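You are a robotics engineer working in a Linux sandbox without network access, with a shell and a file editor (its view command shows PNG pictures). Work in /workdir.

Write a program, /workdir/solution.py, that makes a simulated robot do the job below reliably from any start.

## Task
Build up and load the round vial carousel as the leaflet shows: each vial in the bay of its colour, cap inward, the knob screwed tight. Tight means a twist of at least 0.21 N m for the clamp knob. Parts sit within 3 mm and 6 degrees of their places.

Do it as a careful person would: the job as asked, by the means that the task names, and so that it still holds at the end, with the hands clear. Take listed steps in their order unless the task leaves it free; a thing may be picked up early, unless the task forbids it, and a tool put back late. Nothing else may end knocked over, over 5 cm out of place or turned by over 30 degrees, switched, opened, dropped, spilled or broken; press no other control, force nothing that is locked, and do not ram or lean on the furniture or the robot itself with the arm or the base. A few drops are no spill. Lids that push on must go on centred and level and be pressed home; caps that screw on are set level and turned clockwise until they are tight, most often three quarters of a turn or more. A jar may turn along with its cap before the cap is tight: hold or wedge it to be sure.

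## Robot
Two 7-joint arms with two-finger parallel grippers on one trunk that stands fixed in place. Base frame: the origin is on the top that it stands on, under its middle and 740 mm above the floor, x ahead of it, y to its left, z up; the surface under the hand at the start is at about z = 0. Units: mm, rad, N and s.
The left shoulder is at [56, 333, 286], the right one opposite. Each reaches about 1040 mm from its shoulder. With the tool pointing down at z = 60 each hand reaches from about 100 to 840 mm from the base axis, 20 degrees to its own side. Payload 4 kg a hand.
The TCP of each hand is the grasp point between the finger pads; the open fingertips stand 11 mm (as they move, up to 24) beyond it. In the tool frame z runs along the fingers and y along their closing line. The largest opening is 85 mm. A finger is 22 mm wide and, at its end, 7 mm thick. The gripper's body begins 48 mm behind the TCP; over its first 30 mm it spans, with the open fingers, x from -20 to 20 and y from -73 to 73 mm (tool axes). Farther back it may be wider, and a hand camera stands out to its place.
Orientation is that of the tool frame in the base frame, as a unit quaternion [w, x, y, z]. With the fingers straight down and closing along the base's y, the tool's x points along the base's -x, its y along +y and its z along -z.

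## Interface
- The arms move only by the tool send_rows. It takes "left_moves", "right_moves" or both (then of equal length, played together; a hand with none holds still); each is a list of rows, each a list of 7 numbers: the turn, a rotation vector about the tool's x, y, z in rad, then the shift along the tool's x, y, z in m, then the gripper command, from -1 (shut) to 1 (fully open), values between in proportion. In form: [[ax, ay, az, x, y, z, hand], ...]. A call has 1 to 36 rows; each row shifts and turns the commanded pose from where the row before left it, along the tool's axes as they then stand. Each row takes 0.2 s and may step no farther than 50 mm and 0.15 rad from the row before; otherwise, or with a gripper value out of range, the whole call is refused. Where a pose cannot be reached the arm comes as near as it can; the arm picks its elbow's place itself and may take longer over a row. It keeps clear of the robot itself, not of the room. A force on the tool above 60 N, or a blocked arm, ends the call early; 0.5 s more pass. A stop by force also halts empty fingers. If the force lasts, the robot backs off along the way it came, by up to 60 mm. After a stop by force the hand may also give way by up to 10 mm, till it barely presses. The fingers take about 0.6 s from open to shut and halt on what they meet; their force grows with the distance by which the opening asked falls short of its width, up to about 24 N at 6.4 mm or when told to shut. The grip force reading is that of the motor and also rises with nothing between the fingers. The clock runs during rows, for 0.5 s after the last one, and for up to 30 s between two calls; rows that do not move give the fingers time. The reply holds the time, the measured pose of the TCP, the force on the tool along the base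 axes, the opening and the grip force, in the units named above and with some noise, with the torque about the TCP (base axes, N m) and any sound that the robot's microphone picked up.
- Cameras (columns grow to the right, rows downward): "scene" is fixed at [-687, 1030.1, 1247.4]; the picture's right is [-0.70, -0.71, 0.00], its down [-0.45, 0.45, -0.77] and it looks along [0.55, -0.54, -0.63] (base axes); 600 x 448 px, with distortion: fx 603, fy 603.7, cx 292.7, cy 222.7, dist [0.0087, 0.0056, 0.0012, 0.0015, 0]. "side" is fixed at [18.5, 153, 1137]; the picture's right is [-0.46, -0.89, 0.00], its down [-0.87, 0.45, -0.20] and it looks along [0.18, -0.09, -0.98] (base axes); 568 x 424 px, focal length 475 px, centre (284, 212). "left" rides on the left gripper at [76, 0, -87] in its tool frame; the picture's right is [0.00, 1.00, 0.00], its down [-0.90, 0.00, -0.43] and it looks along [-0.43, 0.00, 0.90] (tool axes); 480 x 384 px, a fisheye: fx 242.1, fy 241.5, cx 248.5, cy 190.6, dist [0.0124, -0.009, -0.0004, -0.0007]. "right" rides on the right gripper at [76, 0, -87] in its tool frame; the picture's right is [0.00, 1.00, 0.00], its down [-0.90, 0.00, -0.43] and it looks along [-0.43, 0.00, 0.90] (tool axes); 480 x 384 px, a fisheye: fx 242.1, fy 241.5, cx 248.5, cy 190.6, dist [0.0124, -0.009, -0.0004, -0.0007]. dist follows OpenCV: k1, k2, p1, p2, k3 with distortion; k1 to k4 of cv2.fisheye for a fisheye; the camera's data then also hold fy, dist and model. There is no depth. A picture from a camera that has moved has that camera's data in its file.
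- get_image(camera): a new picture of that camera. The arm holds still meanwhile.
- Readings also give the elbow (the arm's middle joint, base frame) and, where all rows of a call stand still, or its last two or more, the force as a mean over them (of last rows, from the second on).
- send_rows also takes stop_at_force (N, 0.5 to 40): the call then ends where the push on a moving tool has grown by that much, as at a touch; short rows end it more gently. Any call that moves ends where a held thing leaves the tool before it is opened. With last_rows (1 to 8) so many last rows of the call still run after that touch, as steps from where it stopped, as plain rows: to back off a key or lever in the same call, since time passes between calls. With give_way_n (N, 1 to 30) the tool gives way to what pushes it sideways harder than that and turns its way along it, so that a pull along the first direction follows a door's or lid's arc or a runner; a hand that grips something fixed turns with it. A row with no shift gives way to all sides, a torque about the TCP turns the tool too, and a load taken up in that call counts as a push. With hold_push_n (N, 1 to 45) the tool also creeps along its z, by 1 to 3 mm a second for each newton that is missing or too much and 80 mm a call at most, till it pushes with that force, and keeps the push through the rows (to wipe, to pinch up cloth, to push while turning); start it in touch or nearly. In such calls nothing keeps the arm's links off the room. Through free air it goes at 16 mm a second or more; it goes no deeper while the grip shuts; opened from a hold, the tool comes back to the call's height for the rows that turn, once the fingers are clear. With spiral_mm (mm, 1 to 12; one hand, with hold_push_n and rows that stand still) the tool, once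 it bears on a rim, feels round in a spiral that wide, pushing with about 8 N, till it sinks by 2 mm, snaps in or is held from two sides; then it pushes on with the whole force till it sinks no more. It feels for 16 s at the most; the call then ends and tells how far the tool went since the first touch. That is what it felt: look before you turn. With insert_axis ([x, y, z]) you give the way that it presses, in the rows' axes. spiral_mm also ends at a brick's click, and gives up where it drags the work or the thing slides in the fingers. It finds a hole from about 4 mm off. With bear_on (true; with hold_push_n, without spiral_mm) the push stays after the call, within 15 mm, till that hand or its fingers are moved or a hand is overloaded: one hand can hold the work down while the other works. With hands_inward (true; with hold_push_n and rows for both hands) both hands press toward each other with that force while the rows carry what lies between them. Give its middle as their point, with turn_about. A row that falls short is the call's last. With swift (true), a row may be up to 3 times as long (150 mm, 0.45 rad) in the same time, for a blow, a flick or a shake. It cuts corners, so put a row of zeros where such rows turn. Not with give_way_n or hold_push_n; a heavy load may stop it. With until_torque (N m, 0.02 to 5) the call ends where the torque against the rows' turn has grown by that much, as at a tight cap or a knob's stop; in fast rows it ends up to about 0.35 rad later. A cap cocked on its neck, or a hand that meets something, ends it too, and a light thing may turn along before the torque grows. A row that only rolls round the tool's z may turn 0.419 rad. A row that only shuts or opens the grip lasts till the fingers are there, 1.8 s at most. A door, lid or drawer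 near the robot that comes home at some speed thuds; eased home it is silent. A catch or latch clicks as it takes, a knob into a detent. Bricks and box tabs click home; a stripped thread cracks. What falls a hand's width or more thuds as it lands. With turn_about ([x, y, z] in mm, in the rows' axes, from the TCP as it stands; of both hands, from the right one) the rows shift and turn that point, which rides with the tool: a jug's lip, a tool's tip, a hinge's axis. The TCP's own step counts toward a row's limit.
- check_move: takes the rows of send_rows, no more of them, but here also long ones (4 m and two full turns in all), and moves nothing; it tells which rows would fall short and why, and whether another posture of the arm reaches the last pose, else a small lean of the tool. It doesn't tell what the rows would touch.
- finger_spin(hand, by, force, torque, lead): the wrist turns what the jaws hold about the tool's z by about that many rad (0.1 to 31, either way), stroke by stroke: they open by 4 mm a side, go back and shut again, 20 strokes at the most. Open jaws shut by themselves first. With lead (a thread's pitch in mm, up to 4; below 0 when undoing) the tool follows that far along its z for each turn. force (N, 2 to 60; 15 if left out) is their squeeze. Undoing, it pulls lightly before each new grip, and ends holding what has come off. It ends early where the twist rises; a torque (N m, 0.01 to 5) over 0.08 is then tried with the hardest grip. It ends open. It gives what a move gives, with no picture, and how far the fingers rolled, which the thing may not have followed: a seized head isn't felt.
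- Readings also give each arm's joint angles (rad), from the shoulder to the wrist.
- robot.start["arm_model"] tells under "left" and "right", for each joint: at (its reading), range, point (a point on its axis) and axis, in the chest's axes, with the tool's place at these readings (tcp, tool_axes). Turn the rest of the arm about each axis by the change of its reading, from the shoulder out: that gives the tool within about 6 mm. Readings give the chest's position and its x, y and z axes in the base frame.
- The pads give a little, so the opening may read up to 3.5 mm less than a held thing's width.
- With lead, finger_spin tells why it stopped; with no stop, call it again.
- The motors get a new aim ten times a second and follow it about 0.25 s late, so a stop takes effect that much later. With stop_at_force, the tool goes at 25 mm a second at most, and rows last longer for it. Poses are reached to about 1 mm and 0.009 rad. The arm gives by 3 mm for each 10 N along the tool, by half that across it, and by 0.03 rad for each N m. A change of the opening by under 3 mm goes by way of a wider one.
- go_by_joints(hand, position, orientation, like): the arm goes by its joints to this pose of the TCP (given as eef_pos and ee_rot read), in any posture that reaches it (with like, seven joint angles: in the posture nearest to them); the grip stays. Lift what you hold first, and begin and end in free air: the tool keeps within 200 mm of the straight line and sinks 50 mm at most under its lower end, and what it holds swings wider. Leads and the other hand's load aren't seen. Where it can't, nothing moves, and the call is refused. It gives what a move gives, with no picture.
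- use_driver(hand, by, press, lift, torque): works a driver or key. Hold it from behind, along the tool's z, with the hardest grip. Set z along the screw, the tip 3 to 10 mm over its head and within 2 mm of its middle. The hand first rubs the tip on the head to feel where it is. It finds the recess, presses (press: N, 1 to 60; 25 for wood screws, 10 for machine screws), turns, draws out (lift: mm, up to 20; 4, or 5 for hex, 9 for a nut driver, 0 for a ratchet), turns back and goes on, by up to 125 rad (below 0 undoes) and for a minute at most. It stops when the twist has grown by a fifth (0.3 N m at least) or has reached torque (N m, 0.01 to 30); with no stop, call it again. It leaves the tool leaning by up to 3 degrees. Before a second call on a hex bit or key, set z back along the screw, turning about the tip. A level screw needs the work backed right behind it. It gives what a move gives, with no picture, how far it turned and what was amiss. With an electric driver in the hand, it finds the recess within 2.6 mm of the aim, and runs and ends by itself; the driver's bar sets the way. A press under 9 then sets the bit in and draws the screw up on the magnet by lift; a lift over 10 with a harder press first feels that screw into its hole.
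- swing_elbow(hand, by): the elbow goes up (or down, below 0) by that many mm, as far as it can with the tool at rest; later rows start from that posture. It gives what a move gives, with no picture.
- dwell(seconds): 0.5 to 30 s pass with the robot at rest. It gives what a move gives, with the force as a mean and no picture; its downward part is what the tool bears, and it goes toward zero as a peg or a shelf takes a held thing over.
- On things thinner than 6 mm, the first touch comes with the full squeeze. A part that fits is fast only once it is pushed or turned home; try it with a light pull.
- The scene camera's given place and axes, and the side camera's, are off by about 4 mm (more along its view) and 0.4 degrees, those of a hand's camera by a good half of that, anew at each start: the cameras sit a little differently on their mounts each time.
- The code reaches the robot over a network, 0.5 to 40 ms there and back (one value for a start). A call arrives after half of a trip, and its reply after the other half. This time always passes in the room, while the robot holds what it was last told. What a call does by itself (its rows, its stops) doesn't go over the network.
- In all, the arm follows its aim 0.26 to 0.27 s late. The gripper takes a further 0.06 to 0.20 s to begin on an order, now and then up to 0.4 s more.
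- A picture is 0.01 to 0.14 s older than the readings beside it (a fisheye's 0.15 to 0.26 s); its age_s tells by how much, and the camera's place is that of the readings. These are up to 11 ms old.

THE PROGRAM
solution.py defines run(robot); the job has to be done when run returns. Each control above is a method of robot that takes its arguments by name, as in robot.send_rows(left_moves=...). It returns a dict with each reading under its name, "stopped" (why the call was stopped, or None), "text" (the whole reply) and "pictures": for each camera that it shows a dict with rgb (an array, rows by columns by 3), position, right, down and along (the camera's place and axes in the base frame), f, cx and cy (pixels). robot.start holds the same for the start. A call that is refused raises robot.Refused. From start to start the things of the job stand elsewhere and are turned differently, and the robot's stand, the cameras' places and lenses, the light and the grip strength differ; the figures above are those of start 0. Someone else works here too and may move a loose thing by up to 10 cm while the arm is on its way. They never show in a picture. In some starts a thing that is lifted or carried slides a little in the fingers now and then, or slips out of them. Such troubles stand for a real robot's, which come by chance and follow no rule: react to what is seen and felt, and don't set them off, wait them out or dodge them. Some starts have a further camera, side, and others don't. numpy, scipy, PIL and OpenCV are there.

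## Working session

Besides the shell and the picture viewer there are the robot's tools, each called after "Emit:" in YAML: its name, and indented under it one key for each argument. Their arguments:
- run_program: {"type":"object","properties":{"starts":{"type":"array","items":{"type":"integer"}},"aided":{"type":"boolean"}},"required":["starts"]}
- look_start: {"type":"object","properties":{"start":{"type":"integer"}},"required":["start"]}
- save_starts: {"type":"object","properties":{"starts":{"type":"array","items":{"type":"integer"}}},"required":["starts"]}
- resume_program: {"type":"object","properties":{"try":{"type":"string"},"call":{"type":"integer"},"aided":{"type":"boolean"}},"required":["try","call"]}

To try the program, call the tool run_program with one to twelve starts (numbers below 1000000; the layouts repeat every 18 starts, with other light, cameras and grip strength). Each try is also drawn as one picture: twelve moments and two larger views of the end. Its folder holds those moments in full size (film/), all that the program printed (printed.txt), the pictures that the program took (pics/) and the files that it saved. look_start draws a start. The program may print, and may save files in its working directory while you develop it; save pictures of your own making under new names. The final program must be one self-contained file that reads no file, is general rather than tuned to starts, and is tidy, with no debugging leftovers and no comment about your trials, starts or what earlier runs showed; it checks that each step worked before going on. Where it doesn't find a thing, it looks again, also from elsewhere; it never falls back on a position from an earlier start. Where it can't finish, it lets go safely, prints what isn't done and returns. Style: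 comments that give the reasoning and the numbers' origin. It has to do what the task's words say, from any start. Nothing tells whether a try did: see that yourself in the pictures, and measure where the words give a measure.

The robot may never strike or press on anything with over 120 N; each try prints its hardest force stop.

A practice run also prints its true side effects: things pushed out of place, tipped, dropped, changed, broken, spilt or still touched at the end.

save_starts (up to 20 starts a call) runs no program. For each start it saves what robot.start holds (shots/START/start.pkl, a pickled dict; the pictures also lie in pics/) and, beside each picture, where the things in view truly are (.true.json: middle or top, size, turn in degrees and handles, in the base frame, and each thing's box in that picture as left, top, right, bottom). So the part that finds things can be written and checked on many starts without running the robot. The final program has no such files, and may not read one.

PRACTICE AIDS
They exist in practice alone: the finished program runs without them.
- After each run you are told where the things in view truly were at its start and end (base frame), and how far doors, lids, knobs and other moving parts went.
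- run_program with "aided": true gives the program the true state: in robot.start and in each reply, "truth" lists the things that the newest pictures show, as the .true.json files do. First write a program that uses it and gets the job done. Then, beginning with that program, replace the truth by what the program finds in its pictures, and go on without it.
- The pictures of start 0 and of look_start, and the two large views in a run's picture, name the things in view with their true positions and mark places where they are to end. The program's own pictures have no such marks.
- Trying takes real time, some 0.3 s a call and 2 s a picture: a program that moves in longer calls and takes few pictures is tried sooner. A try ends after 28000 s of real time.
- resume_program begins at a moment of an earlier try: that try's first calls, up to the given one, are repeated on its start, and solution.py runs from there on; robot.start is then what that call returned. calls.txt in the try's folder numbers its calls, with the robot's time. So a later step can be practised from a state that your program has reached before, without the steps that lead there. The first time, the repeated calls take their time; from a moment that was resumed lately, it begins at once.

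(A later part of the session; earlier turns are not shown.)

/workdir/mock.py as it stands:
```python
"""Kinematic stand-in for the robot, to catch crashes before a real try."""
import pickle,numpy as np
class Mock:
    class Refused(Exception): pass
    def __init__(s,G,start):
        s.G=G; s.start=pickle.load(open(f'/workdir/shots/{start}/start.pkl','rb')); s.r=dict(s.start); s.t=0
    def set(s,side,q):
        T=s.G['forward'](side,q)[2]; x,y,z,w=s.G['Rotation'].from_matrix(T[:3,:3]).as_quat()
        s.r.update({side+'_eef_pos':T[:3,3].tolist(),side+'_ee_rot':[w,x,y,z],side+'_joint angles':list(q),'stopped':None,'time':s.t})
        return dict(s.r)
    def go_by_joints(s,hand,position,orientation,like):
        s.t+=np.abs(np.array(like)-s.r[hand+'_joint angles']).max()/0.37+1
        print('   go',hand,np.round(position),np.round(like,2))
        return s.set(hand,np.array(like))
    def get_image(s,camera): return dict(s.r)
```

```bash
cd /workdir; cat prog/f_xfallen.py; cat prog/d_kit.py
```

```text
# ---------------------------------------------------------------------------------------------
# Finding a part that has fallen and may lie any way
# ---------------------------------------------------------------------------------------------

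LEVELS = np.arange(3.0, 100, 6.0)  # the heights at which edges are looked for
BINS = 12                          # the directions that are told apart
TUMBLED = (3.0, 3.0, 4.0, 0.15, 0.15, 0.1)  # how far such a part may be from where it is first guessed
FOUND = 0.58   # a match that rates this high is the part itself
LIKELY = 0.47  # other things, such as the leaflet's print, rate up to this


def freshness(view, known, solids):
    """A picture that is 1, except on the edges of what is known: an edge there tells nothing."""
    mask, rows = np.ones(view.image.shape[:2], np.float32), visible(known, np.eye(4), view, solids)
    ends = view.project(rows[:, None, :3] + rows[:, None, 3:6] * [[-2.5], [2.5]])
    cv2.polylines(mask, np.round(ends).astype(np.int32), False, 0, 2)
    return mask


def new_edges(view, mask):
    """A picture that is 1 within a pixel of the crest of a new edge, and 0.2 at that of a known one.
    A step of a tenth in any colour starts a crest; grain and the slopes of shadows make none."""
    crests = cv2.Canny(np.uint8(97 * np.log1p(view.image / 20)), 15, 25, L2gradient=True) > 0
    return cv2.dilate(crests * (0.2 + 0.8 * mask), None)


def evidence(kind, views, masks, plan, solids):
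    """How well the views agree on a new edge, for each direction, level and every second place of
    the plan. One more entry after the directions tells how well they agree on the kind's shade."""
    directions = np.array(circle(1, BINS), np.float32).T
    volume, crests = [], list(map(new_edges, views, masks))
    for places in map(plan.at, LEVELS):
        layers, coarse = [], places[::2, ::2]
        for view, crest in zip(views, crests):
            pixels = view.project(places)
            edges = np.clip(1.5 * edge_field(sample(view.image, pixels), 0.6)[..., :2] @ directions, 0, 1)
            edges = cv2.dilate(edges * sample(crest, pixels)[..., None], None)[::2, ::2]
            layer = np.dstack([edges, kind.likeness(view.shade(coarse), upright=False)])
            layers.append(np.where(view.sees(coarse, margin=3)[..., None], layer, 0.3))
        doubters = np.sort(layers, 0)[:(len(views) + 1) // 2]
        volume.append(doubters.mean(0) * (distance_to(solids, coarse) > -2.5)[..., None])
    return np.moveaxis(np.array(volume), -1, 0)


def attitudes(kind):
    """The ways a part can be tipped, about 15 degrees apart, less those that look the same."""
    for tilt in np.arange(7 if kind in (STOP, COLLAR, SPIDER) else 13) * PI / 12:
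        if kind.axle:
            yield turn("y", tilt - PI / 2 * (kind.axle == "x"))
        else:
            count = max(1, 4 * round(6 * math.sin(tilt)) // kind.ways)
            yield from turn("y", tilt) @ turn("z", np.arange(count) * 2 * PI / kind.ways / count)


def propose_fallen(kind, volume, plan, count):
    """The poses that have the most evidence. The part's outline from above is laid over the
    volume at every place at once, by adding up shifted copies of the volume."""
    cell = np.array([LEVELS[1] - LEVELS[0], 2 * plan.step, 2 * plan.step])
    edges = placed(shift(*-kind.middle), np.unique(kind.edges, axis=0))
    reach = length(edges[:, :3]).max()
    pad = np.ceil(reach / cell).astype(int) + 1
    volume = np.pad(np.round(100 * volume).astype(np.int16), [(0, 0), *zip(pad, pad)])
    shape, strides = volume.shape[1:], np.array(volume.strides[1:]) // volume.itemsize
    volume, first = volume.reshape(BINS + 1, -1), pad @ strides
    yaws = np.linspace(0, 2 * PI, math.ceil(PI * reach / plan.step / 1.5), endpoint=False)
    found = []
    for attitude in attitudes(kind):
        rows = placed(attitude, edges)
        start = first + max(0, int(-rows[:, 2].min() / cell[0] - 1)) * strides[0]  # not through the table
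        rows = rows[facing(rows, np.array([0, 0, 400.0])) & (np.abs(rows[:, 5]) < 0.8)]
        extent = len(np.unique(np.round(rows[:, :2] / 6), axis=0))  # a long outline is rarely met by chance
        rows = rows[::len(rows) // 40 + 1]
        chance = 25 if np.abs(attitude[2]).max() > 0.99 else 35  # most parts end up on a face
        inside = carry(attitude, kind.core - kind.middle)[np.linspace(0, len(kind.core) - 1, 10).astype(int)]
        places = carry(turn("z", yaws), np.r_[rows[:, :3], inside])[..., [2, 0, 1]]
        offsets = np.round(places / cell).astype(int) @ strides + start
        bins = np.round((np.arctan2(rows[:, 4], -rows[:, 3]) - yaws[:, None]) / PI * BINS).astype(int) % BINS
        bins = np.c_[bins, np.full((len(yaws), len(inside)), BINS)]
        for yaw, *terms in zip(yaws, bins, offsets):
            score = np.zeros(volume.shape[1] - first - start, np.int16)
            for entry, offset in zip(*terms):
                score += volume[entry, offset:offset + len(score)]
            z, x, y = (np.unravel_index(start + score.argmax(), shape) - pad) * cell + (LEVELS[0], *plan.corner)
            found.append(((score.max() / bins.shape[1] - chance) * math.sqrt(extent), (x, y, yaw, z), attitude))
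    poses, middles, outlines, marks = [], [], [], kind.edges[::len(kind.edges) // 12, :3]
    for _, place, attitude in sorted(found, key=first_of, reverse=True):
        centred = flat(*place) @ attitude
        if sum(apart(centred, other) < 30 for other in middles) < 3:  # one busy place mustn't crowd out the rest
            pose = centred @ shift(*-kind.middle)
            outline = carry(pose @ kind.likes, marks)
            if all(length(outline - other).mean(-1).min() > 8 for other in outlines):
                poses, middles, outlines = poses + [pose], middles + [centred], outlines + [outline[0]]
        if len(poses) == count:
            break
    return poses


def outline_share(kind, pose, views, masks, solids):
    """The share of a part's outline that lies on new edges; less if little of it is in sight."""
    hits, count = 0.0, 8.0 * len(views)
    for view, mask in zip(views, masks):
        rows = placed(pose, visible(np.unique(kind.edges, axis=0), pose, view, solids))
        if len(rows):
            wanted, (pixels, _, found) = view.project(rows[:, :3]), view.edges(rows, 1.25)
            fresh = 0.15 + 0.85 * sample(mask, wanted)
            hits, count = hits + fresh[found & (length(pixels - wanted) < 0.8)].sum(), count + fresh.sum()
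    return hits / count


def rating_of(kind, pose, views, masks, solids):
    """That share, less if the shade is wrong."""
    core = carry(pose, kind.core)
    likeness = [kind.likeness(view.shade(core), upright=False)[view.sees(core, solids)] for view in views]
    return outline_share(kind, pose, views, masks, solids) * min(1.0, 1.3 * np.hstack([0, *likeness]).mean())


def laid_flat(kind, pose, solids):
    """The pose with the nearest face level and resting on what is under it, if there is one nearby."""
    axis = pose[:3, np.abs(pose[2, :3]).argmax()]
    tip = np.cross(axis * np.sign(axis[2]), (0, 0, 1))
    tip *= math.asin(length(tip)) / (length(tip) + 1e-9)
    pose = about(carry(pose, kind.middle[None])[0], twist(np.r_[0, 0, 0, tip])) @ pose
    rises = np.arange(-6, 6, 0.1)
    free = distance_to(solids, carry(pose, kind.edges[:, :3]) + rises[:, None, None] * (0, 0, 1)).min(1) > -0.05
    return shift(z=rises[free.argmax()]) @ pose if free[-1] and not free[0] else None


def fit_fallen(kind, pose, views, masks, solids):
    """Fit a part in all six freedoms; gives its rating and its pose. Pictures tell a tilt only to
    about 5 degrees, so the part is taken to lie flat if that moves no point of it by 4 mm, or looks
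    nearly as good. A fit with only three freedoms counts for a little more."""
    for reach in (4.0, 2.0):  # twice, since the first fit may bring other edges into sight
        pose = refine(np.unique(kind.edges, axis=0), pose, views, solids, TUMBLED, reach=reach)[0]
    rating, level = rating_of(kind, pose, views, masks, solids), laid_flat(kind, pose, solids)
    if level is not None:
        change = length(carry(level, kind.edges[:, :3]) - carry(pose, kind.edges[:, :3])).max()
        level = refine(kind.edges, level, views, solids)[0]
        level_rating = rating_of(kind, level, views, masks, solids)
        if change < 4 or level_rating > 0.8 * rating:
            return max(rating, 1.12 * level_rating), level
    return rating, pose


def hollow(pose, views):
    """Above 0 if the views show the knob's hole in its underside, below 0 if they show none.
    The hole's log brightness is 0.5 under that of the ring round it, the dome's middle 0.1 at most."""
    hole, ring = (carry(pose, np.array([(*p, 0) for p in circle(radius, 12)])) for radius in (2, 9))
    return sum((view.shade(ring) - view.shade(hole))[:, 2].mean() - 0.25 for view in views
               if (pose[:3, 3] - view.eye) @ pose[:3, 2] > 0.25 * length(pose[:3, 3] - view.eye))


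def right_way_up(kind, pose, views):
    """Of the poses that have the same outline, the true one or else the most upright.
    End stops and the collar have no top or bottom."""
    poses = [pose, pose @ kind.flips[0]] if kind in (STOP, COLLAR, KNOB) else [pose]
    if kind is KNOB:
        return max(poses, key=lambda pose: hollow(pose, views))
    return max((pose @ like for pose in poses for like in kind.likes), key=lambda same: same[2, 2])


# ---------------------------------------------------------------------------------------------
# The kit
# ---------------------------------------------------------------------------------------------

# The kit's four colours as (log red/green, log blue/green), in the bays' anticlockwise order,
# and the blue of the table. The cameras' casts move them by up to 0.13.
COLOURS = {"purple": (0.47, 0.62), "teal": (-0.82, 0.0), "pink": (0.58, 0.21), "orange": (0.67, -0.82)}
TABLE_BLUE = np.array([-0.06, 0.065])
TABLE_LEEWAY = (0.03, 0.03, 0.33)  # how much the bare table's shade varies in one camera's pictures

# The disc's frame has its origin on the table under the post and its x along the purple bay.
DISC_TOP, POCKET_FLOOR, DISC_RADIUS = 31.1, 21.1, 145.0
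DENT_AT = 106.7  # four finger dents, 50 x 26, lie between the bays
BAYS = {name: turn("z", k * PI / 2) for k, name in enumerate(COLOURS)}


def disc_edges():
    """The strips of colour, which are flat and so look alike from all sides; and all edges.
    Many of these run only 3 mm apart, and are told apart by which side is the bright disc."""
    strips = marking(rectangle((63, 121), (16, 28)), DISC_TOP, 4, dark=1)
    strips += marking(rectangle((63, 121), (-28, -16)), DISC_TOP, 4, dark=1)
    pockets = marking(rectangle((59, 121), (-12.9, 12.9)), DISC_TOP, 5, dark=1)
    pockets += marking(rectangle((123.6, 136.3), (-26.3, 26.3)), DISC_TOP, 5, dark=1)
    end = [(12, -13), (21.2, -9.2), (25, 0), (21.2, 9.2), (12, 13)]
    dent = placed(turn("z", PI / 4) @ shift(DENT_AT),
                  marking(end + [(-x, -y) for x, y in end], DISC_TOP, 4))
    strips = np.vstack([placed(bay, strips) for bay in BAYS.values()])
    others = [placed(bay, rows) for bay in BAYS.values() for rows in (pockets, dent)]
    return strips, np.vstack([strips, *others, marking(circle(DISC_RADIUS, 160), DISC_TOP, dark=-1)])


DISC_STRIPS, DISC_EDGES = disc_edges()
DISC_SOLID = cylinder(DISC_RADIUS, (0, DISC_TOP))
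POST_SOLID = box((-8, 8), (-8, 8), (DISC_TOP, 79.5))
SLOT = rectangle((-36.3, 36.3), (-1.8, 1.8))  # for a fin, in the disc and in the rack
# The disc's other lines, which are too faint or too unsteady to measure it by.
DISC_LINES = np.vstack([placed(bay @ shift(99, t), marking(SLOT, DISC_TOP)) for bay in BAYS.values() for t in (33, -33)]
                       + [prism(circle(DISC_RADIUS, 160), 0, DISC_TOP, smooth=True, ends=(0,)),
                          prism(rectangle((-8, 8), (-8, 8)), DISC_TOP, 63)])
CRADLE_HEIGHT = 12.0  # of a vial's underside in the cradle

# Near its own base an arm can't point straight down, so the hand may lean about the line on
# which its fingers close. That leaves the pads flat on the part.
PITCHES = (0, 0.2, -0.2, 0.4, -0.4, 0.6, -0.6, 0.8, -0.8)


def alike(shades, shade, leeway):
    """1 for shades within the leeway of a shade, falling to 0 at twice the leeway."""
    return np.clip(2 - np.abs((shades - shade) / leeway).max(-1), 0, 1)


@dataclass(eq=False)
class Grip:
    pose: np.ndarray       # the tool's, in the part's frame
    width: float           # what the fingers close on
    gap: float             # how much wider they open round it
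    cost: float = 0.0
    shallow: bool = False  # whether the pads get only a few mm of the part

    @property
    def opening(self):
        return self.width + self.gap


@dataclass(eq=False)
class Kind:
    """A kind of thing. Its frame has its origin in the middle of its foot."""
    name: str
    edges: np.ndarray
    solids: list
    ways: int             # how many times it looks the same in a turn about the upright
    patch: list           # points of a face that looks up, all at one height
    shade: tuple          # that face's shade
    leeway: tuple         # how far the shade may be off; at twice as much it is something else
    count: int = 1        # how many there are
    base: float = 0.0     # the height of its foot as it is laid out
    holds: list = field(default_factory=list)  # where it can be pinched; the first is the usual place
    gap: float = 14.0     # how much wider the fingers open round that
    axle: str = ""        # the axis about which it is round

    @property
    def middle(self):
        return self.solids[0][0][:3, 3]

    @property
    def core(self):
        """Points inside it, at which every camera sees its shade however it lies."""
        return np.array(self.patch) * (1, 1, 0) + self.middle

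    @cached_property
    def likes(self):
        """The turns that leave it looking the same."""
        count = 4 if self.axle == "x" else self.ways
        return about(self.middle, turn(self.axle or "z", np.arange(count) * 2 * PI / count))

    @cached_property
    def flips(self):
        """The half turns about its three axes, which leave its outline nearly the same."""
        return [about(self.middle, turn(axis, PI)) for axis in "xyz"]

    def likeness(self, shades, upright=True):
        """How well shades match, from 0 to 1. A side may be much darker than the top, and takes
        on some of the colour round it; but it is never just like the table."""
        if upright:
            return alike(shades, self.shade, self.leeway)
        leeway = np.add(self.leeway, (0.035, 0.035, self.leeway[2]))
        return alike(shades, self.shade, leeway) * (1 - alike(shades, 0, TABLE_LEEWAY))

    @cached_property
    def plain_grips(self):
        """The grips with which it can be put into its seat, pitch by pitch. They pinch it from
        above with the last 18 mm of the pads, whose lowest corner is always at the same height."""
        (place, width), yaws = self.holds[0], max(self.ways, 2)
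        return [Grip(place @ shift(z=9 * math.cos(pitch) + 11 * abs(math.sin(pitch)) - 9)
                     @ pointing(yaw, pitch) @ shift(z=9 - fingertip(width)), width, self.gap)
                for pitch in PITCHES for yaw in np.arange(yaws) * 2 * PI / yaws]

    @cached_property
    def odd_grips(self):
        """Grips from all round, for a part that lies awkwardly. The fingertips reach 9 mm past
        the place of the hold or, where what the part lies on is in the way, only 4 mm or 1 mm."""
        grips = [Grip(place @ pointing(yaw, step * PI / 12) @ shift(z=past - fingertip(width)), width, 7.0,
                      0.5 + (9 - past) / 4 + 0.3 * (step % 6 > 0), past < 9)
                 for (place, width), yaw, step, past in product(self.holds, (0, PI), range(24), (9, 4, 1))]

        def free(grip):
            balls = hand_balls(grip.opening)
            return (distance_to(self.solids, carry(grip.pose, balls[:, :3])) > balls[:, 3]).all()

        return list(filter(free, grips))


def across(axis, width, *places):
    """Holds that pinch a part along one of its axes, as (a frame whose y that is, width)."""
    frame = {"x": turn("z", PI / 2), "y": np.eye(4), "z": turn("x", PI / 2)}[axis]
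    return [(shift(*place) @ frame, width) for place in places]


def points(xs, ys, z):
    return [(x, y, z) for x in xs for y in ys]


def fin():
    """A plate of 72 x 34 x 3 whose top corner at -x is cut off. Only its short edges tell its
    place along its length, so those count four times. Being bright metal, it may have any light."""
    profile = [(-36, 0), (36, 0), (36, 34), (-20, 34), (-36, 20)]
    edges = placed(turn("x", PI / 2), prism(profile, -1.5, 1.5, spacing=2.5))
    edges = np.vstack([edges] + [edges[np.abs(edges[:, 4]) > 0.9]] * 3)
    return Kind("fin", edges, [box((-36, 36), (-1.5, 1.5), (0, 34))], 1,
                points(range(-16, 33, 4), [0], 34), (0.14, -0.1, 0.1), (0.1, 0.1, 1.0),
                count=8, holds=across("y", 3, (2, 0, 22), (22, 0, 22), (2, 0, 12), (-22, 0, 12), (22, 0, 12))
                + across("x", 72, (0, 0, 11)) + across("z", 34, (-6, 0, 17), (22, 0, 17)))


def end_stop():
    """A grey block of 52 x 12 x 33; its rounded edges make it look 0.3 mm smaller all round
    and 1.6 mm lower. The short edges of its top count three times."""
    edges = np.array(prism(rectangle((-25.7, 25.7), (-5.7, 5.7)), 0, 31.4, spacing=2.5))
    edges = np.vstack([edges] + [edges[(np.abs(edges[:, 4]) > 0.9) & (edges[:, 2] > 30)]] * 2)
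    return Kind("end stop", edges, [box((-26, 26), (-6, 6), (0, 33))], 2,
                points(range(-20, 21, 4), (-2, 2), 31.4), (0.11, -0.065, 0.2), (0.035, 0.035, 0.4),
                count=4, holds=across("y", 12, *points((0, 15, -15), [0], 22), (0, 0, 11))
                + across("x", 52, (0, 0, 22), (0, 0, 11)) + across("z", 33, *points((0, 15, -15), [0], 16.5)))


def vial(colour):
    """It lies along x, cap first, 60 long and 30 thick. Clear glass has no reliable edges; the
    label's band of colour and its white band have, and so has the cap."""
    edges, lying = [], shift(z=15) @ turn("y", PI / 2)
    for radius, rings in ((15.0, (-23.0, -7.5, 7.5)), (10.4, (26.5, 29.7))):
        ring = circle(radius, 36)
        edges += [row for row in prism(ring, rings[0], rings[-1], smooth=True) if row[12]]
        for x, (a, b) in product(rings, zip(ring, ring[1:] + ring[:1])):
            edges += edge((*a, x), (*b, x), (a[0] + b[0], a[1] + b[1], 0))
    tint = COLOURS[colour] - TABLE_BLUE
    leeway = np.maximum(0.2, 0.35 * np.abs(tint))  # strong colours pale in dim light
    return Kind(f"{colour} vial", placed(lying, edges), [cylinder(15, (-30, 30), lying)], 1,
                points((-4, 0, 4), (-8, -4, 0, 4, 8), 28), (*tint, 0), (*leeway, 1.5),
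                base=CRADLE_HEIGHT, gap=8, axle="x",
                holds=across("y", 30, (-7, 0, 18.5), (-19, 0, 15), (2, 0, 15)) + across("x", 60, (0, 0, 15)))


def collar():
    edges = prism(rounded_square(18, 3.5), 0, 19.7, smooth=True)
    edges += marking(rectangle((-8.5, 8.5), (-8.5, 8.5)), 19.7)
    return Kind("collar", np.array(edges), [box((-18, 18), (-18, 18), (0, 20), 3)], 4,
                [(*p, 19.7) for p in rounded_square(13, 1) + circle(13, 4)],
                (0.155, -0.1, 0.1), (0.05, 0.05, 0.6),
                holds=across("y", 36, (0, 0, 13), (0, 0, 7)) + across("x", 36, (0, 0, 13), (0, 0, 7))
                + across("z", 20, *points((8, -8), (8, -8), 10)))


def spider():
    """A black hub, 30 square and 14 high, on four thin metal arms."""
    arm = [row for row in marking(rectangle((24, 71.5), (-7, 7)), 2, 4) if row[0] > 24.1]
    hub = prism(rounded_square(15, 4), 2, 14, smooth=True, ends=(1,))
    solids = [box((-15, 15), (-15, 15), (0, 14), 4), box((-71.5, 71.5), (-7, 7), (0, 2)),
              box((-7, 7), (-71.5, 71.5), (0, 2))]
    return Kind("spider", np.vstack([hub] + [placed(bay, arm) for bay in BAYS.values()]), solids, 4,
                [(*p, 2) for r in (35, 45, 55, 65) for p in circle(r, 4)],
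                (0.155, -0.105, 0.1), (0.05, 0.05, 0.6),
                holds=across("y", 30, (0, 0, 13.5)) + across("x", 30, (0, 0, 13.5))
                + across("y", 14, (55, 0, 1), (-55, 0, 1)) + across("x", 14, (0, 55, 1), (0, -55, 1)))


def knob():
    """Black and round; it may be taken from any side, of which eight are tried."""
    return Kind("knob", np.array(prism(circle(15.5), 0, 21, smooth=True)), [cylinder(15.8, (0, 22))], 8,
                [(*p, 21) for r in (4, 9) for p in circle(r, 8)],
                (0.125, -0.09, -0.8), (0.06, 0.06, 0.45), axle="z",
                holds=across("y", 31.5, (0, 0, 17), (0, 0, 11)) + across("x", 31.5, (0, 0, 11))
                + across("z", 22, (0, 0, 11)))


def rack():
    """A dark block of 86 x 274 x 14, with eight slots 34 mm apart across its length."""
    edges = prism(rectangle((-43, 43), (-137, 137)), 0, 14, spacing=5, ends=(1,))
    return Kind("rack", np.array(edges), [box((-43, 43), (-137, 137), (0, 14))], 2,
                points((-36, -18, 0, 18, 36), range(-102, 103, 34), 14),
                (0.08, -0.05, -0.65), (0.05, 0.05, 0.35))


def leaflet():
    """A board, 421 wide and 320 long, that leans back by 0.6 rad on a stand."""
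    edges = edge((0, -210, 2), (0, 210, 2), (0, 0, 1), spacing=8)
    for y in (-210.5, 210.5):
        edges += edge((0, y, 2), (90, y, 133), (0, 0, 1), spacing=4)
    solids = [box((-3, 130), (-214, 214), (0, 325), frame=turn("y", 0.6)), box((0, 205), (-214, 214), (0, 8))]
    return Kind("leaflet", np.array(edges), solids, 1, points((8, 16), range(-205, 206, 10), 2),
                (0.13, -0.18, 0.4), (0.06, 0.06, 0.5))


FIN, STOP, COLLAR, SPIDER, KNOB = fin(), end_stop(), collar(), spider(), knob()
VIALS = {colour: vial(colour) for colour in COLOURS}
PARTS = [FIN, STOP, *VIALS.values(), COLLAR, SPIDER, KNOB]
RACK, LEAFLET = rack(), leaflet()
RACK_SLOTS = [shift(0, 34 * (k - 3.5), 5) for k in range(8)]
RACK_LINES = np.vstack([placed(slot, marking(SLOT, 9)) for slot in RACK_SLOTS]
                       + [prism(rectangle((-43, 43), (-137, 137)), 0, 14, ends=(0,))])
CRADLE_SOLID = box((-29, 11), (-27, 27), (-CRADLE_HEIGHT, 7))  # the cradle's part under a vial


@dataclass(eq=False)
class Seat:
    """A part's place in the disc's frame. `rim` is the height of its foot where it would rest if
    it missed the way in, and at `above` it is clear of everything round that place."""
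    kind: Kind
    pose: np.ndarray
    rim: float
    above: float
    name: str


def leaflet_steps():
    """The seats, step by step as the leaflet has them; within a step the order is free."""
    def fins(*colours):
        return [Seat(FIN, BAYS[c] @ shift(99, t, POCKET_FLOOR), DISC_TOP, 66, f"fin at the {c} bay")
                for c in colours for t in (33, -33)]

    stops = [Seat(STOP, bay @ flat(130, 0, PI / 2, POCKET_FLOOR), DISC_TOP, 66, f"end stop at the {c} bay")
             for c, bay in BAYS.items()]
    # A vial rests on the two edges of its pocket, 7.4 mm deep in it.
    vials = [Seat(VIALS[c], bay @ flat(90, 0, PI, 23.7), DISC_TOP, 66, f"{c} vial") for c, bay in BAYS.items()]
    # The square post ends 63 mm high and its threaded stud 79 mm high.
    return [fins("purple", "orange"), fins("teal", "pink"), stops, vials,
            [Seat(COLLAR, shift(z=DISC_TOP), 64, 92, "collar")],
            [Seat(SPIDER, shift(z=50.6), 64, 92, "spider")],
            [Seat(KNOB, shift(z=64.6), 79, 92, "knob")]]


@dataclass(eq=False)
class Thing:
    kind: Kind
    pose: np.ndarray
    seat: Seat = None
    fallen: bool = False

    def solids(self):
        return moved(self.pose, self.kind.solids)

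    @property
    def middle(self):
        return carry(self.pose, self.kind.middle[None])[0]

    @property
    def lowest(self):
        return carry(self.pose, self.kind.edges[:, :3])[:, 2].min()

    def sits_at(self, pose):
        """Whether it is there, as far as pictures can tell: within 2.5 mm and 10 degrees."""
        angles = [length(untwist(inverse(pose) @ self.pose @ like)[3:]) for like in self.kind.likes]
        if self.kind.axle:
            axle = "xyz".index(self.kind.axle)
            angles = [length(pose[:3, axle] - self.pose[:3, axle])]
        return length(self.middle - Thing(self.kind, pose).middle) < 2.5 and min(angles) < 0.18
```

```bash
cd /workdir; export OMP_NUM_THREADS=1 OPENBLAS_NUM_THREADS=1; sed -i 's/\*(v.worth(marks).mean()>0.02)/*int(v.worth(marks).mean()>0.02)/' t56.py; python t56.py; cat runs/030_start3006/printed.txt; cat runs/030_start3011/printed.txt
```

```text
3006 [351.92  62.53   0.     0.02] [-0.05  0.06  4.66] [-0.12  0.11  4.77] want (np.float64(0.6399999999999999), np.float64(0.145), 0) (np.float64(0.22399999999999995), np.float64(0.2), 1.5)
right 0.186 [ 0.67  0.15 -0.12]
right 0.137 [ 0.65  0.14 -0.1 ]
right 0.631 [ 0.7   0.17 -0.21]
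[ 225.04 -222.45   12.   -111.59] 0.5180826862539187
[ 224.91 -222.78   12.     68.09] 0.4003556841939643
3011 [351.96  63.9    0.     0.  ] [-0.07  0.06  4.68] [-0.08  0.08  4.71] want (np.float64(0.6399999999999999), np.float64(0.145), 0) (np.float64(0.22399999999999995), np.float64(0.2), 1.5)
right 0.15 [ 0.61  0.13 -0.11]
right 0.315 [0.64 0.14 0.01]
right 0.118 [ 0.6   0.12 -0.01]
right 0.867 [ 0.7   0.17 -0.19]
[ 288.45 -230.19   12.    -81.22] 0.45186050673173056
[ 288.61 -229.89   12.     97.91] 0.3638186846832601
Giving up: no pink vial was found
Not done: pink vial, collar, spider, knob.
Giving up: no pink vial was found
Not done: pink vial, collar, spider, knob.
```

View /workdir/tmp/a.png

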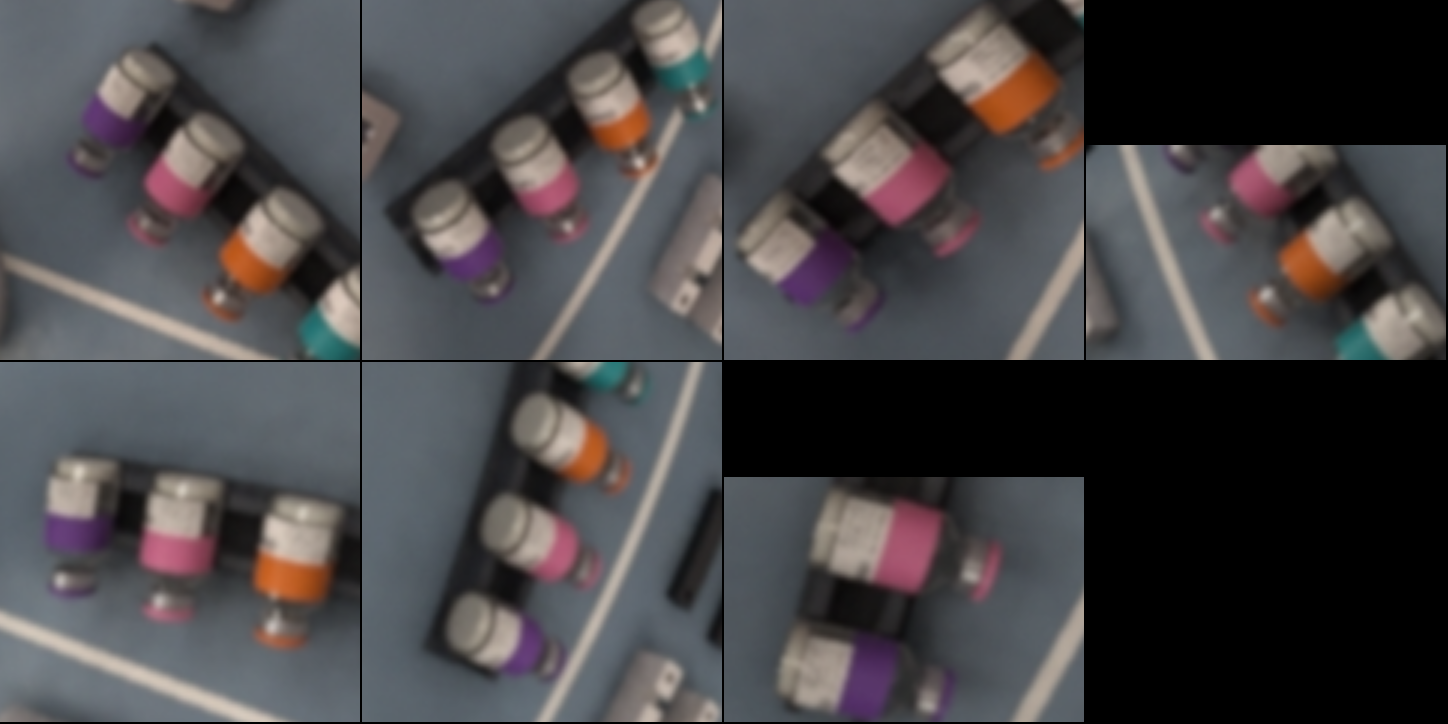

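```bash
cd /workdir; cat prog/i_job.py; cat lab.py
```

```text
# ---------------------------------------------------------------------------------------------
# The job
# ---------------------------------------------------------------------------------------------

LIGHT, FIRM = 4.0, 7.0  # N: to feel with, and to push home; the loose disc moves at about 8 N sideways
# A part turns in the fingers at 0.11 to 0.3 N m, by their strength. Pushes on a corner, 26 to 36 mm
# from them, that stay under this and that go over it:
GENTLE, SQUARING = 2.5, 12.0
THREAD = 7.0  # mm that the knob goes down on its thread
TIGHT = 0.33  # N m: the 0.21 that is asked for, and half as much again for the reading's error


class Job:
    def __init__(self, robot):
        self.cell = Cell(robot)
        self.planner = Planner(self.cell)

    def sight(self, arm, part):
        """Measure the part from where the hand is."""
        cell, giver, view = self.cell, self.cell.other(arm), arm.look()
        if giver.load:
            fingers = moved(giver.tool, hand_solids(giver.width))
            pose, rating = locate(part.kind, part.pose, [view], 7, 0, fingers, (3, 3, 2, 0.02, 0.02, 0.02), view.pose)
            return pose if rating > SURE else part.pose  # else the other arm's readings have to do
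        racks = [solid for rack in cell.loose(RACK) for solid in rack.solids()]
        pose, rating = locate(part.kind, part.pose, [view], 6, 0.1 * (part.kind is not KNOB), racks)
        if rating < 0.75 * SURE:  # so close by, the hand's shadow and its mirror image lower the rating
            raise Gone("is no longer in its place", part, [part.middle], [part.pose], moved=True)
        return pose

    def close_on(self, arm, part, grip):
        """Look at the part from two distances, and grip it."""
        if abs(arm.opening - grip.opening) > 0.1:
            arm.set_opening(grip.opening)
        self.cell.go(arm, posture(arm.side, part.pose @ grip.pose @ shift(z=-HOVER)))
        outline = carry(inverse(grip.pose), part.kind.edges[:, :3])
        depth = fingertip(grip.opening) - outline[np.abs(outline[:, 0]) < 25, 2].min()  # of the fingers past it
        tool = self.sight(arm, part) @ grip.pose
        if not arm.reaches(tool @ shift(z=-depth - 10), tool):
            raise Trouble(f"the {arm.side} arm can't reach the {part.kind.name} that way")
        try:
            blocked = arm.slide(tool @ shift(z=-depth - 10), pace=12)
            tool = self.sight(arm, part) @ grip.pose
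            if blocked or self.reach_in(arm, grip, tool, depth) or not self.pinch(arm, grip):
                arm.set_opening(grip.opening)
                raise Gone("was not caught by the fingers", part, [part.middle], [part.pose])
        except Trouble:
            arm.slide(arm.tool @ shift(z=-HOVER), pace=12)
            raise
        # The pads centre the part and square it up; only its place along them remains as it was seen.
        off = (inverse(tool) @ arm.tool)[:3, 3]
        arm.load, arm.held = part, shift(-off[0], 0, -off[2]) @ inverse(grip.pose)

    @staticmethod
    def reach_in(arm, grip, tool, depth):
        """Put the open fingers round a part. Tells whether something was in their way.

        For a shallow grip they feel for what the part lies on. They then back off by 1.2 mm less
        than they will grow in shutting, and so close along it with a push of about 4 N.
        """
        if not grip.shallow:
            return arm.slide(tool @ shift(z=-depth - 4), tool, pace=4, stop_at_force=6)
        growth = fingertip(grip.width) - fingertip(grip.opening)
        if not arm.slide(tool @ shift(z=-depth - 4), tool @ shift(z=-2), pace=3, stop_at_force=4):
            arm.slide(tool @ shift(z=growth + 2.5), pace=0.8, stop_at_force=3)
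        short = growth - (inverse(tool) @ arm.tool)[2, 3]
        arm.slide(tool @ shift(z=1.2 - short))
        return short > 4

    @staticmethod
    def pinch(arm, grip):
        """Tell whether the fingers have caught the part. They shut fully only once they have it,
        so that a finger that misses doesn't let the other one push it away."""
        arm.grip = grip
        arm.set_opening(grip.width - 7)
        if arm.holding and arm.opening:
            arm.set_opening(0)
        return arm.holding

    def lift(self, arm):
        rest = lift_of(arm.load) - 12
        if arm.slide(shift(z=12) @ arm.aim, pace=4) or arm.slide(shift(z=rest) @ arm.aim, pace=12):
            raise Trouble(f"the {arm.load.kind.name} could not be lifted")
        self.check_load(arm)

    def hand_over(self, leg):
        cell, giver = self.cell, self.cell.other(leg.arm)
        part = giver.load
        cell.go(giver, posture(giver.side, leg.place @ inverse(giver.held)))
        self.check_load(giver)
        self.close_on(leg.arm, part, leg.grip)
        self.let_go(giver, 1.0)
        cell.park(giver)

    @staticmethod
    def check_load(arm):
        if not arm.holding:
            raise Trouble(f"the {arm.load.kind.name} has slipped")

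    def touch_down(self, arm, pose, depth):
        """Lower the held part through a pose till it touches something, `depth` below it at most."""
        tool = pose @ inverse(arm.held)
        arm.slide(shift(z=arm.aim[2, 3] - tool[2, 3]) @ tool, pace=3)
        if not arm.slide(shift(z=9) @ tool, pace=5, stop_at_force=5):  # it may have slid down in the fingers
            arm.slide(shift(z=-depth) @ tool, pace=1.5, stop_at_force=3.5)
        arm.press(LIGHT)
        self.check_load(arm)

    @staticmethod
    def scrape(arm, way, distance, drop, force):
        """Draw the part over the face that it rests on. Tells whether it sank by `drop` or met a wall.
        The arm's joints stick for the first 1 to 3 mm, so it is the measured way that counts."""
        start = arm.tool[:3, 3]
        for _ in range(math.ceil((distance + 4) / 0.8)):
            before = arm.tool[2, 3]
            arm.press(force, shift(*0.8 * way) @ arm.aim)
            if arm.tool[2, 3] < before - 1:  # the call may have ended in mid-drop
                arm.press(force)
            gone = arm.tool[:3, 3] - start
            if gone[2] < -drop or np.dot(arm.reading("ft_force"), way) < -5:
                return True
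            if gone @ way > distance:
                break
        return False

    def slot_in(self, arm, goal, rim):
        """Put a fin or an end stop into its slot, which is 10 mm deep, corner first.

        The slots leave 0.3 mm a side, less than the arm's scatter. So the part is set down 3.5 mm
        beside the slot and 2.7 mm short of its end, and tipped till its rear end is 4.5 mm up.
        Drawn across, the front corner drops in; drawn along, the rear one follows.
        A miss tells which way the part has slid in the fingers, and the next try allows for that.
        """
        half = arm.load.kind.solids[0][1][0]
        along = goal[:3, 0]
        across = goal[:3, 1] * np.sign((self.cell.disc[:3, 3] - goal[:3, 3]) @ goal[:3, 1])

        def sunk():
            return rim - (arm.tool @ arm.held)[2, 3]

        def tipped(rise):
            corner = arm.held @ shift(half)
            return arm.aim @ corner @ turn("y", rise / (2 * half)) @ inverse(corner)

        self.touch_down(arm, shift(*-3.5 * across - 2.7 * along + (0, 0, rim - goal[2, 3])) @ goal, 8)
        if sunk() < -18:  # an end is on top of a fin, 24 mm up; the torque tells which
            arm.held = arm.held @ shift(4 * np.sign(np.cross(arm.reading("wrist_torque"), along)[2]))
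            return False
        if sunk() < 4:
            # Had it turned in the fingers, it now stands flat; and it shows how far it has slid down.
            arm.press(SQUARING)
            arm.press(GENTLE)
            arm.held = inverse(arm.tool) @ shift(z=sunk()) @ arm.tool @ arm.held
            arm.slide(shift(z=0.5) @ tipped(4.5), pace=1)
            arm.press(GENTLE)
            if sunk() < 0 and not self.scrape(arm, across, 6, 1.8, GENTLE):  # the corner is past the slot's end
                arm.held = arm.held @ shift(4)
                return False
            if sunk() < 6:  # with an end on the rim, its middle can't sink by more than 5 mm
                self.scrape(arm, along, 14 if arm.load.kind is FIN else 7, 6 - sunk(), GENTLE)
            arm.press(GENTLE, tipped(-4.5))
        arm.press(FIRM)
        arm.press(FIRM)
        return sunk() > 8

    def lay_in(self, arm, goal):
        """Lay a vial into its pocket, which is 2 mm longer. Its cap is set on the pocket's inner
        rim, where there is room to err, and it is drawn outwards till the cap drops by 2.8 mm.
        Turning in the fingers lets it sink too, so it is drawn on by 1 mm, or till it meets the wall."""
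        outwards = -goal[:3, 0]
        self.touch_down(arm, goal @ shift(2.5), 4)
        if (arm.tool @ arm.held)[2, 3] > goal[2, 3] + 10 or not self.scrape(arm, outwards, 7, 1.8, LIGHT):
            return False
        if np.dot(arm.reading("ft_force"), outwards) > -3:
            self.scrape(arm, outwards, 1, 1.8, LIGHT)
        return True

    def put_over(self, arm, goal, rim):
        """Put the collar or the spider over the post, or the knob on its stud."""
        def height():
            return (arm.tool @ arm.held)[2, 3] - goal[2, 3]

        self.touch_down(arm, shift(z=rim - goal[2, 3]) @ goal, rim - goal[2, 3] + 3)
        if height() > rim - goal[2, 3] + 9:
            return False
        if height() > 2:
            arm.press(FIRM, spiral_mm=3)
        for _ in range(5):  # where it rubs, it creeps down by about 7 mm a call
            before = height()
            arm.press(FIRM)
            if height() > before - 0.5:
                break
        return height() < 7  # it may have slid down in the fingers by that much

    def lower(self, arm, seat):
        """Lower the held part into its seat. Tells whether it went all the way in."""
        goal = self.cell.disc @ seat.pose
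        if seat.kind in (FIN, STOP):
            return self.slot_in(arm, goal, seat.rim)
        if seat.kind.axle == "x":
            return self.lay_in(arm, goal)
        return self.put_over(arm, shift(z=THREAD * (seat.kind is KNOB)) @ goal, seat.rim)

    @staticmethod
    def let_go(arm, spread=RELEASE):
        arm.load = None
        arm.set_opening(arm.grip.width + spread * arm.grip.gap)
        arm.slide(arm.tool @ shift(z=-25), pace=6)
        arm.slide(arm.aim @ shift(z=25 - HOVER), pace=15)

    def fit(self, arm, seat):
        """Bring the held part over its seat, measure the disc from there, and lower the part."""
        cell = self.cell
        for _ in range(5):
            over = shift(z=seat.above - seat.pose[2, 3]) @ cell.disc @ seat.pose @ inverse(arm.held)
            if gap_between(over, arm.tool) > 12:
                cell.go(arm, posture(arm.side, over))
            self.check_load(arm)
            if not cell.see_disc([arm.look()]):
                cell.find_disc()
                continue
            if self.lower(arm, seat):
                return
            arm.slide(shift(z=over[2, 3] - arm.tool[2, 3]) @ arm.tool, pace=8)
        raise Trouble(f"the {seat.name} would not go in")

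    def set_down(self, arm, pose):
        """Stand the held part on the table. It may have slid in the fingers, so the last 25 mm are felt."""
        part, tool = arm.load, pose @ inverse(arm.held)
        self.cell.park(self.cell.other(arm))
        self.cell.go(arm, posture(arm.side, shift(z=CARRY) @ tool))
        self.check_load(arm)
        arm.slide(shift(z=25) @ tool, pace=12)
        arm.slide(shift(z=-6) @ tool, pace=2, stop_at_force=3.5)
        self.let_go(arm, 1.0)
        part.pose, part.fallen = pose, False

    def carry_out(self, move):
        cell, part, first, arm = self.cell, move.part, move.legs[0], move.legs[-1].arm
        cell.park(cell.other(first.arm))
        # A knob that is on its stud already may have caught the thread, and must not be pulled.
        in_place = part.kind is KNOB and apart(part.pose, cell.disc) < 3 and part.pose[2, 2] > 0.98
        self.close_on(first.arm, part, first.grip)
        if not in_place:
            self.lift(first.arm)
        for leg in move.legs[1:]:
            self.hand_over(leg)
        arm.held = arm.held @ move.like
        arm.grip = replace(arm.grip, pose=inverse(move.like) @ arm.grip.pose)
        if not move.seat:
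            self.set_down(arm, move.spot)
            return
        if not in_place:
            self.fit(arm, move.seat)
        if part.kind is KNOB:
            self.screw_on(arm)
        else:
            self.let_go(arm)
        part.seat, part.fallen = move.seat, False
        cell.set_disc(cell.disc)

    def bracing(self, arm, sweep):
        """The pose in which the other arm's shut fingertips best press on the disc, between two
        bays and leaning away from the hand that turns the knob."""
        cell, holder = self.cell, self.cell.other(arm)
        solids, choices = cell.solids() + arm.solids(arm.joints) + sweep, []
        for bay, side, lean, yaw in product(BAYS.values(), (55, -55), (0.5, 0.7, -0.5, -0.7), ALL_ROUND):
            corner = 11 * abs(math.sin(lean))  # of the fingertips, which touches first
            place = carry(cell.disc @ bay, np.array([[112.0, side, DISC_TOP + corner]]))[0]
            tool = shift(*place) @ pointing(yaw, lean) @ shift(z=-fingertip(0))
            ends = [posture(holder.side, shift(z=z) @ tool) for z in (6, 45)]
            if all(end is not None for end in ends) and holder.clearance(ends, solids, 0).min() > 2:
                room = holder.clearance(ends, MAST + arm.solids(arm.joints) + sweep, 0).min()
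                limits = (JOINT_RANGE - np.abs(ends)).min()
                choices.append((min(room, 40) + 100 * min(limits, 0.3) - 20 * abs(lean), tool))
        return [tool for _, tool in sorted(choices, key=first_of, reverse=True)]

    def brace(self, arm):
        """Hold the loose disc down with the other hand, so that it can't turn along with the knob.
        15 N at 125 mm from the middle hold several times the knob's twist by friction."""
        cell, holder = self.cell, self.cell.other(arm)
        axis = shift(*arm.tool[:3, 3])
        sweep = [cylinder(85, (40, 90), axis), cylinder(115, (65, 210), axis)]  # of the turning hand
        holder.set_opening(0)
        for tool in self.bracing(arm, sweep)[:5]:
            with attempt():
                cell.go(holder, posture(holder.side, shift(z=45) @ tool), sweep)
                holder.slide(shift(z=-4) @ tool, pace=4, stop_at_force=4)
                if abs(holder.tool[2, 3] - tool[2, 3]) < 3:
                    holder.press(15, bear_on=True)
                    return
                holder.slide(shift(z=45) @ tool, pace=8)
        print("The other hand found no place to hold the disc; its weight has to do.")

    def screw_on(self, arm):
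        """Turn the knob till the twist says that it is tight, and take both hands away.
        The thread has a pitch of 1.25 mm and takes six turns, of which a call makes two or three."""
        cell, holder, knob = self.cell, self.cell.other(arm), arm.load
        self.brace(arm)
        try:
            for _ in range(6):
                stopped = arm.call("finger_spin", hand=arm.side, by=25, force=20, torque=TIGHT, lead=1.25)["stopped"]
                if stopped:
                    break
        finally:
            arm.aim, holder.aim = arm.tool, holder.tool
            holder.slide(shift(z=45) @ holder.tool, pace=8)
            self.let_go(arm)
        cell.park(holder)
        if "torque" not in (stopped or ""):
            raise Gone(f"has not come tight: {stopped}", knob, [knob.middle], [knob.pose])

    def empty_hands(self):
        """Set down what a hand still holds. If a hand has lost its part, tell where that may be."""
        for arm in self.cell.arms:
            if not arm.load:
                continue
            part, last = arm.load, arm.load.middle
            arm.call("dwell", seconds=1.5)  # fingers that have just lost a part are still shutting
            if arm.width > 0.8:
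                self.set_down(arm, self.planner.free_spot(arm))
                continue
            # A move ends where the part leaves the hand; failing that, it fell somewhere on the way.
            arm.load, now = None, arm.tool[:3, 3]
            places = np.linspace(now, last, 1 + int(length(last - now) / 190), endpoint=False)
            return Gone("slipped out of the fingers", part, list(places))
        return None

    def recover(self, trouble):
        """Empty the hands, and find again the part whose place is no longer known."""
        for _ in range(3):
            with attempt():
                trouble = self.empty_hands() or trouble
                break
        else:
            raise Trouble("a hand could not put its part down")
        if isinstance(trouble, Gone):
            holders = self.cell.forget(trouble.part, trouble.moved)
            self.cell.look_again(holders + trouble.places, {trouble.part.kind: trouble.likely})

    def advance(self, seats):
        """Make the next move towards one of the seats, and get over whatever goes wrong in it."""
        move = pose = None
        try:
            move = self.planner.next_move(seats, [seat for seat in self.cell.open_seats() if seat not in seats])
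            pose = move.part.pose
            self.carry_out(move)
        except Trouble as trouble:
            print(f"Trouble: {trouble}")
            if move:
                self.planner.failed(move, pose)
            self.recover(trouble)

    def assemble(self):
        """Do the leaflet's steps in their order, and inspect each before the next. A part is given
        up after a dozen tries, or after the 40 minutes that three searches of the table take."""
        cell, readings = self.cell, self.cell.arms[0].readings
        in_vain, since = 0, readings["time"]
        while cell.due():
            seats, left = cell.due(), len(cell.open_seats())
            if in_vain > 11 or readings["time"] > since + 2400:
                raise Trouble(f"the {seats[0].name} could not be put in its place")
            if any(cell.loose(seat.kind) for seat in seats):
                self.advance(seats)
            elif not cell.look_again([]):
                raise Trouble(f"no {seats[0].kind.name} was found")
            if not set(seats) & set(cell.open_seats()):
                cell.inspect(next(step for step in cell.steps if seats[0] in step))
            in_vain, since = (in_vain + 1, since) if len(cell.open_seats()) >= left else (0, readings["time"])

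    def finish(self):
        """Leave the hands empty and clear, and tell what isn't done."""
        cell = self.cell
        with attempt():
            self.empty_hands()
        for arm in cell.arms if cell.things else []:
            with attempt():
                cell.park(arm)
        left = [seat.name for seat in cell.open_seats()]
        print(f"Not done: {', '.join(left)}." if left else "The carousel is loaded and its knob is tight.")


def run(robot):
    job = Job(robot)
    try:
        job.cell.get_bearings()
        job.cell.take_stock()
        job.assemble()
    except Exception as trouble:  # whatever has gone wrong, the hands are still emptied and drawn back
        print(f"Giving up: {trouble}")
    job.finish()
import glob,pickle,time,json,os,sys
exec(''.join(open(f).read() for f in sorted(glob.glob('/workdir/prog/[a-y]_*.py'))))
np.set_printoptions(precision=2,suppress=True,linewidth=160)
STARTS=[0,1,2,3,4,5,7,8,10,11,12,13,14,15,17]
def save(name,rgb,z=1):
    rgb=np.clip(rgb,0,255).astype(np.uint8)
    if z!=1: rgb=cv2.resize(rgb,None,fx=z,fy=z,interpolation=cv2.INTER_CUBIC)
    cv2.imwrite('/workdir/tmp/'+name+'.png',np.ascontiguousarray(rgb[:,:,::-1]) if rgb.ndim==3 else rgb)
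def up(a): return a[::-1,::-1]   # plan array -> picture with +x up and +y left
def mont(ims,nc=2):
    ims=list(ims); h=max(i.shape[0] for i in ims); w=max(i.shape[1] for i in ims)
    ims=[np.dstack([i]*3) if i.ndim==2 else i for i in ims]
    ims=[np.pad(i,((0,h-i.shape[0]+2),(0,w-i.shape[1]+2),(0,0))) for i in ims]
    while len(ims)%nc: ims.append(ims[0]*0)
    return np.vstack([np.hstack(ims[i:i+nc]) for i in range(0,len(ims),nc)])
def survey(s,cal=True):
    d=pickle.load(open(glob.glob(f'/workdir/runs/01[56]_start{s}/survey.pkl')[0],'rb'))
    V={side:[View(p,blocks=moved(t,hand_solids(w))) for p,t,w in [v for v in d[side] if v]] for side in MIRROR}
    cache=f'/workdir/tmp/cal{s}.pkl'
    if cal:
        if not os.path.exists(cache):
            pickle.dump({side:calibrate(V[side],d['disc']) for side in MIRROR},open(cache,'wb'))
        C=pickle.load(open(cache,'rb'))
        for side in MIRROR:
            for v in V[side]: v.pose=v.given@C[side][0]
            t=table_shade(V[side],C[side][1])
            for v in V[side]: v.table=t
        return V,C['left'][1],d
    return V,d['disc'],d
def things(s):
    out={}
    for f in glob.glob(f'/workdir/shots/{s}/pics/*.true.json'):
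        for t in json.load(open(f))['things']: out[(t['name'],tuple(t['centre']))]=t
    return list(out.values())
def pz(p): return np.r_[p[:3,3],np.degrees(yaw_of(p))]
def draw(view,items,z=2):
    im=cv2.resize(np.clip(view.image,0,255).astype(np.uint8),None,fx=z,fy=z,interpolation=cv2.INTER_CUBIC)
    for rows,pose,*solids in items:
        r=visible(rows,pose,view,*solids)
        for p in view.project(carry(pose,r[:,:3])): cv2.circle(im,tuple(np.round(((p+0.5)*z-0.5)*8).astype(int)),5,(255,255,0),-1,cv2.LINE_AA,3)
    return im
def loadview(png,mount=np.eye(4),width=85):
    d=json.load(open(png[:-4]+'.json')); d['rgb']=cv2.imread(png)[:,:,::-1].copy()
    v=View(d,mount)
    cam=np.eye(4); cam[:3]=np.array([[0,1,0],[-0.9026,0,-0.4305],[-0.4305,0,0.9026],CAMERA_AT]).T
    v.tool=v.given@inverse(cam); v.blocks=moved(v.tool,hand_solids(width)); return v
def pics(run,cam='*',s='*'):
    d=glob.glob(f'/workdir/runs/{run:03d}_start{s}')[0]
    return [f for f in sorted(glob.glob(f'{d}/pics/*_{cam}.png')) if not os.path.basename(f).startswith('000')]
def crop(view,point,half,z,items=()):
    c=view.project(np.array(point,float)); im=draw(view,items,z); im=np.pad(im,((half*z,half*z),(half*z,half*z),(0,0)))
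    u,v=np.clip(np.round(c*z).astype(int),0,[480*z,384*z]); return im[v:v+2*half*z,u:u+2*half*z]
from mock import Mock
def stocked(s,fresh=False):
    """A cell as it is after the survey, on the kinematic stand-in."""
    V,disc,d=survey(s); m=Mock(globals(),s); m.start['pictures']=d['start']; c=Cell(m); c.orient(); c.disc=disc; c.border=disc[1,3]-385; c.views=V['right']+V['left']
    f=f'/workdir/tmp/stock{s}.pkl'; K={k.name:k for k in [FIN,STOP,COLLAR,SPIDER,KNOB,RACK,LEAFLET,*VIALS.values()]}
    if fresh or not os.path.exists(f):
        c.take_stock(); pickle.dump(([(t.kind.name,t.pose) for t in c.things],c.fixed,c.cradle),open(f,'wb'))
    T,c.fixed,c.cradle=pickle.load(open(f,'rb')); c.things=[Thing(K[n],p) for n,p in T]; c.fixed=c.fixed+c.cover(c.border-175,c.border-95)
    for a in c.arms: a.readings.update(m.set(a.side,drawn_in(a.side,MIRROR[a.side]*PI/3,0)))
    return c
def shots(run,s):
    d=f'/workdir/runs/{run:03d}_start{s}'; sh=pickle.load(open(d+'/shots.pkl','rb'))
    F=sorted([f for f in glob.glob(d+'/pics/*.png') if not os.path.basename(f).startswith('000')],key=lambda f:int(os.path.basename(f).split('_')[0]))
    for x,f in zip(sh,F): x['file']=f
    return {x['n']:x for x in sh}
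def shotview(x,mount=None):
    d=json.load(open(x['file'][:-4]+'.json')); d['rgb']=cv2.imread(x['file'])[:,:,::-1].copy()
    v=View(d,x['mount'] if mount is None else mount,x['table'],moved(x['tool'],hand_solids(x['width']))); v.age=d.get('age_s'); v.rgb=d['rgb']; return v
```

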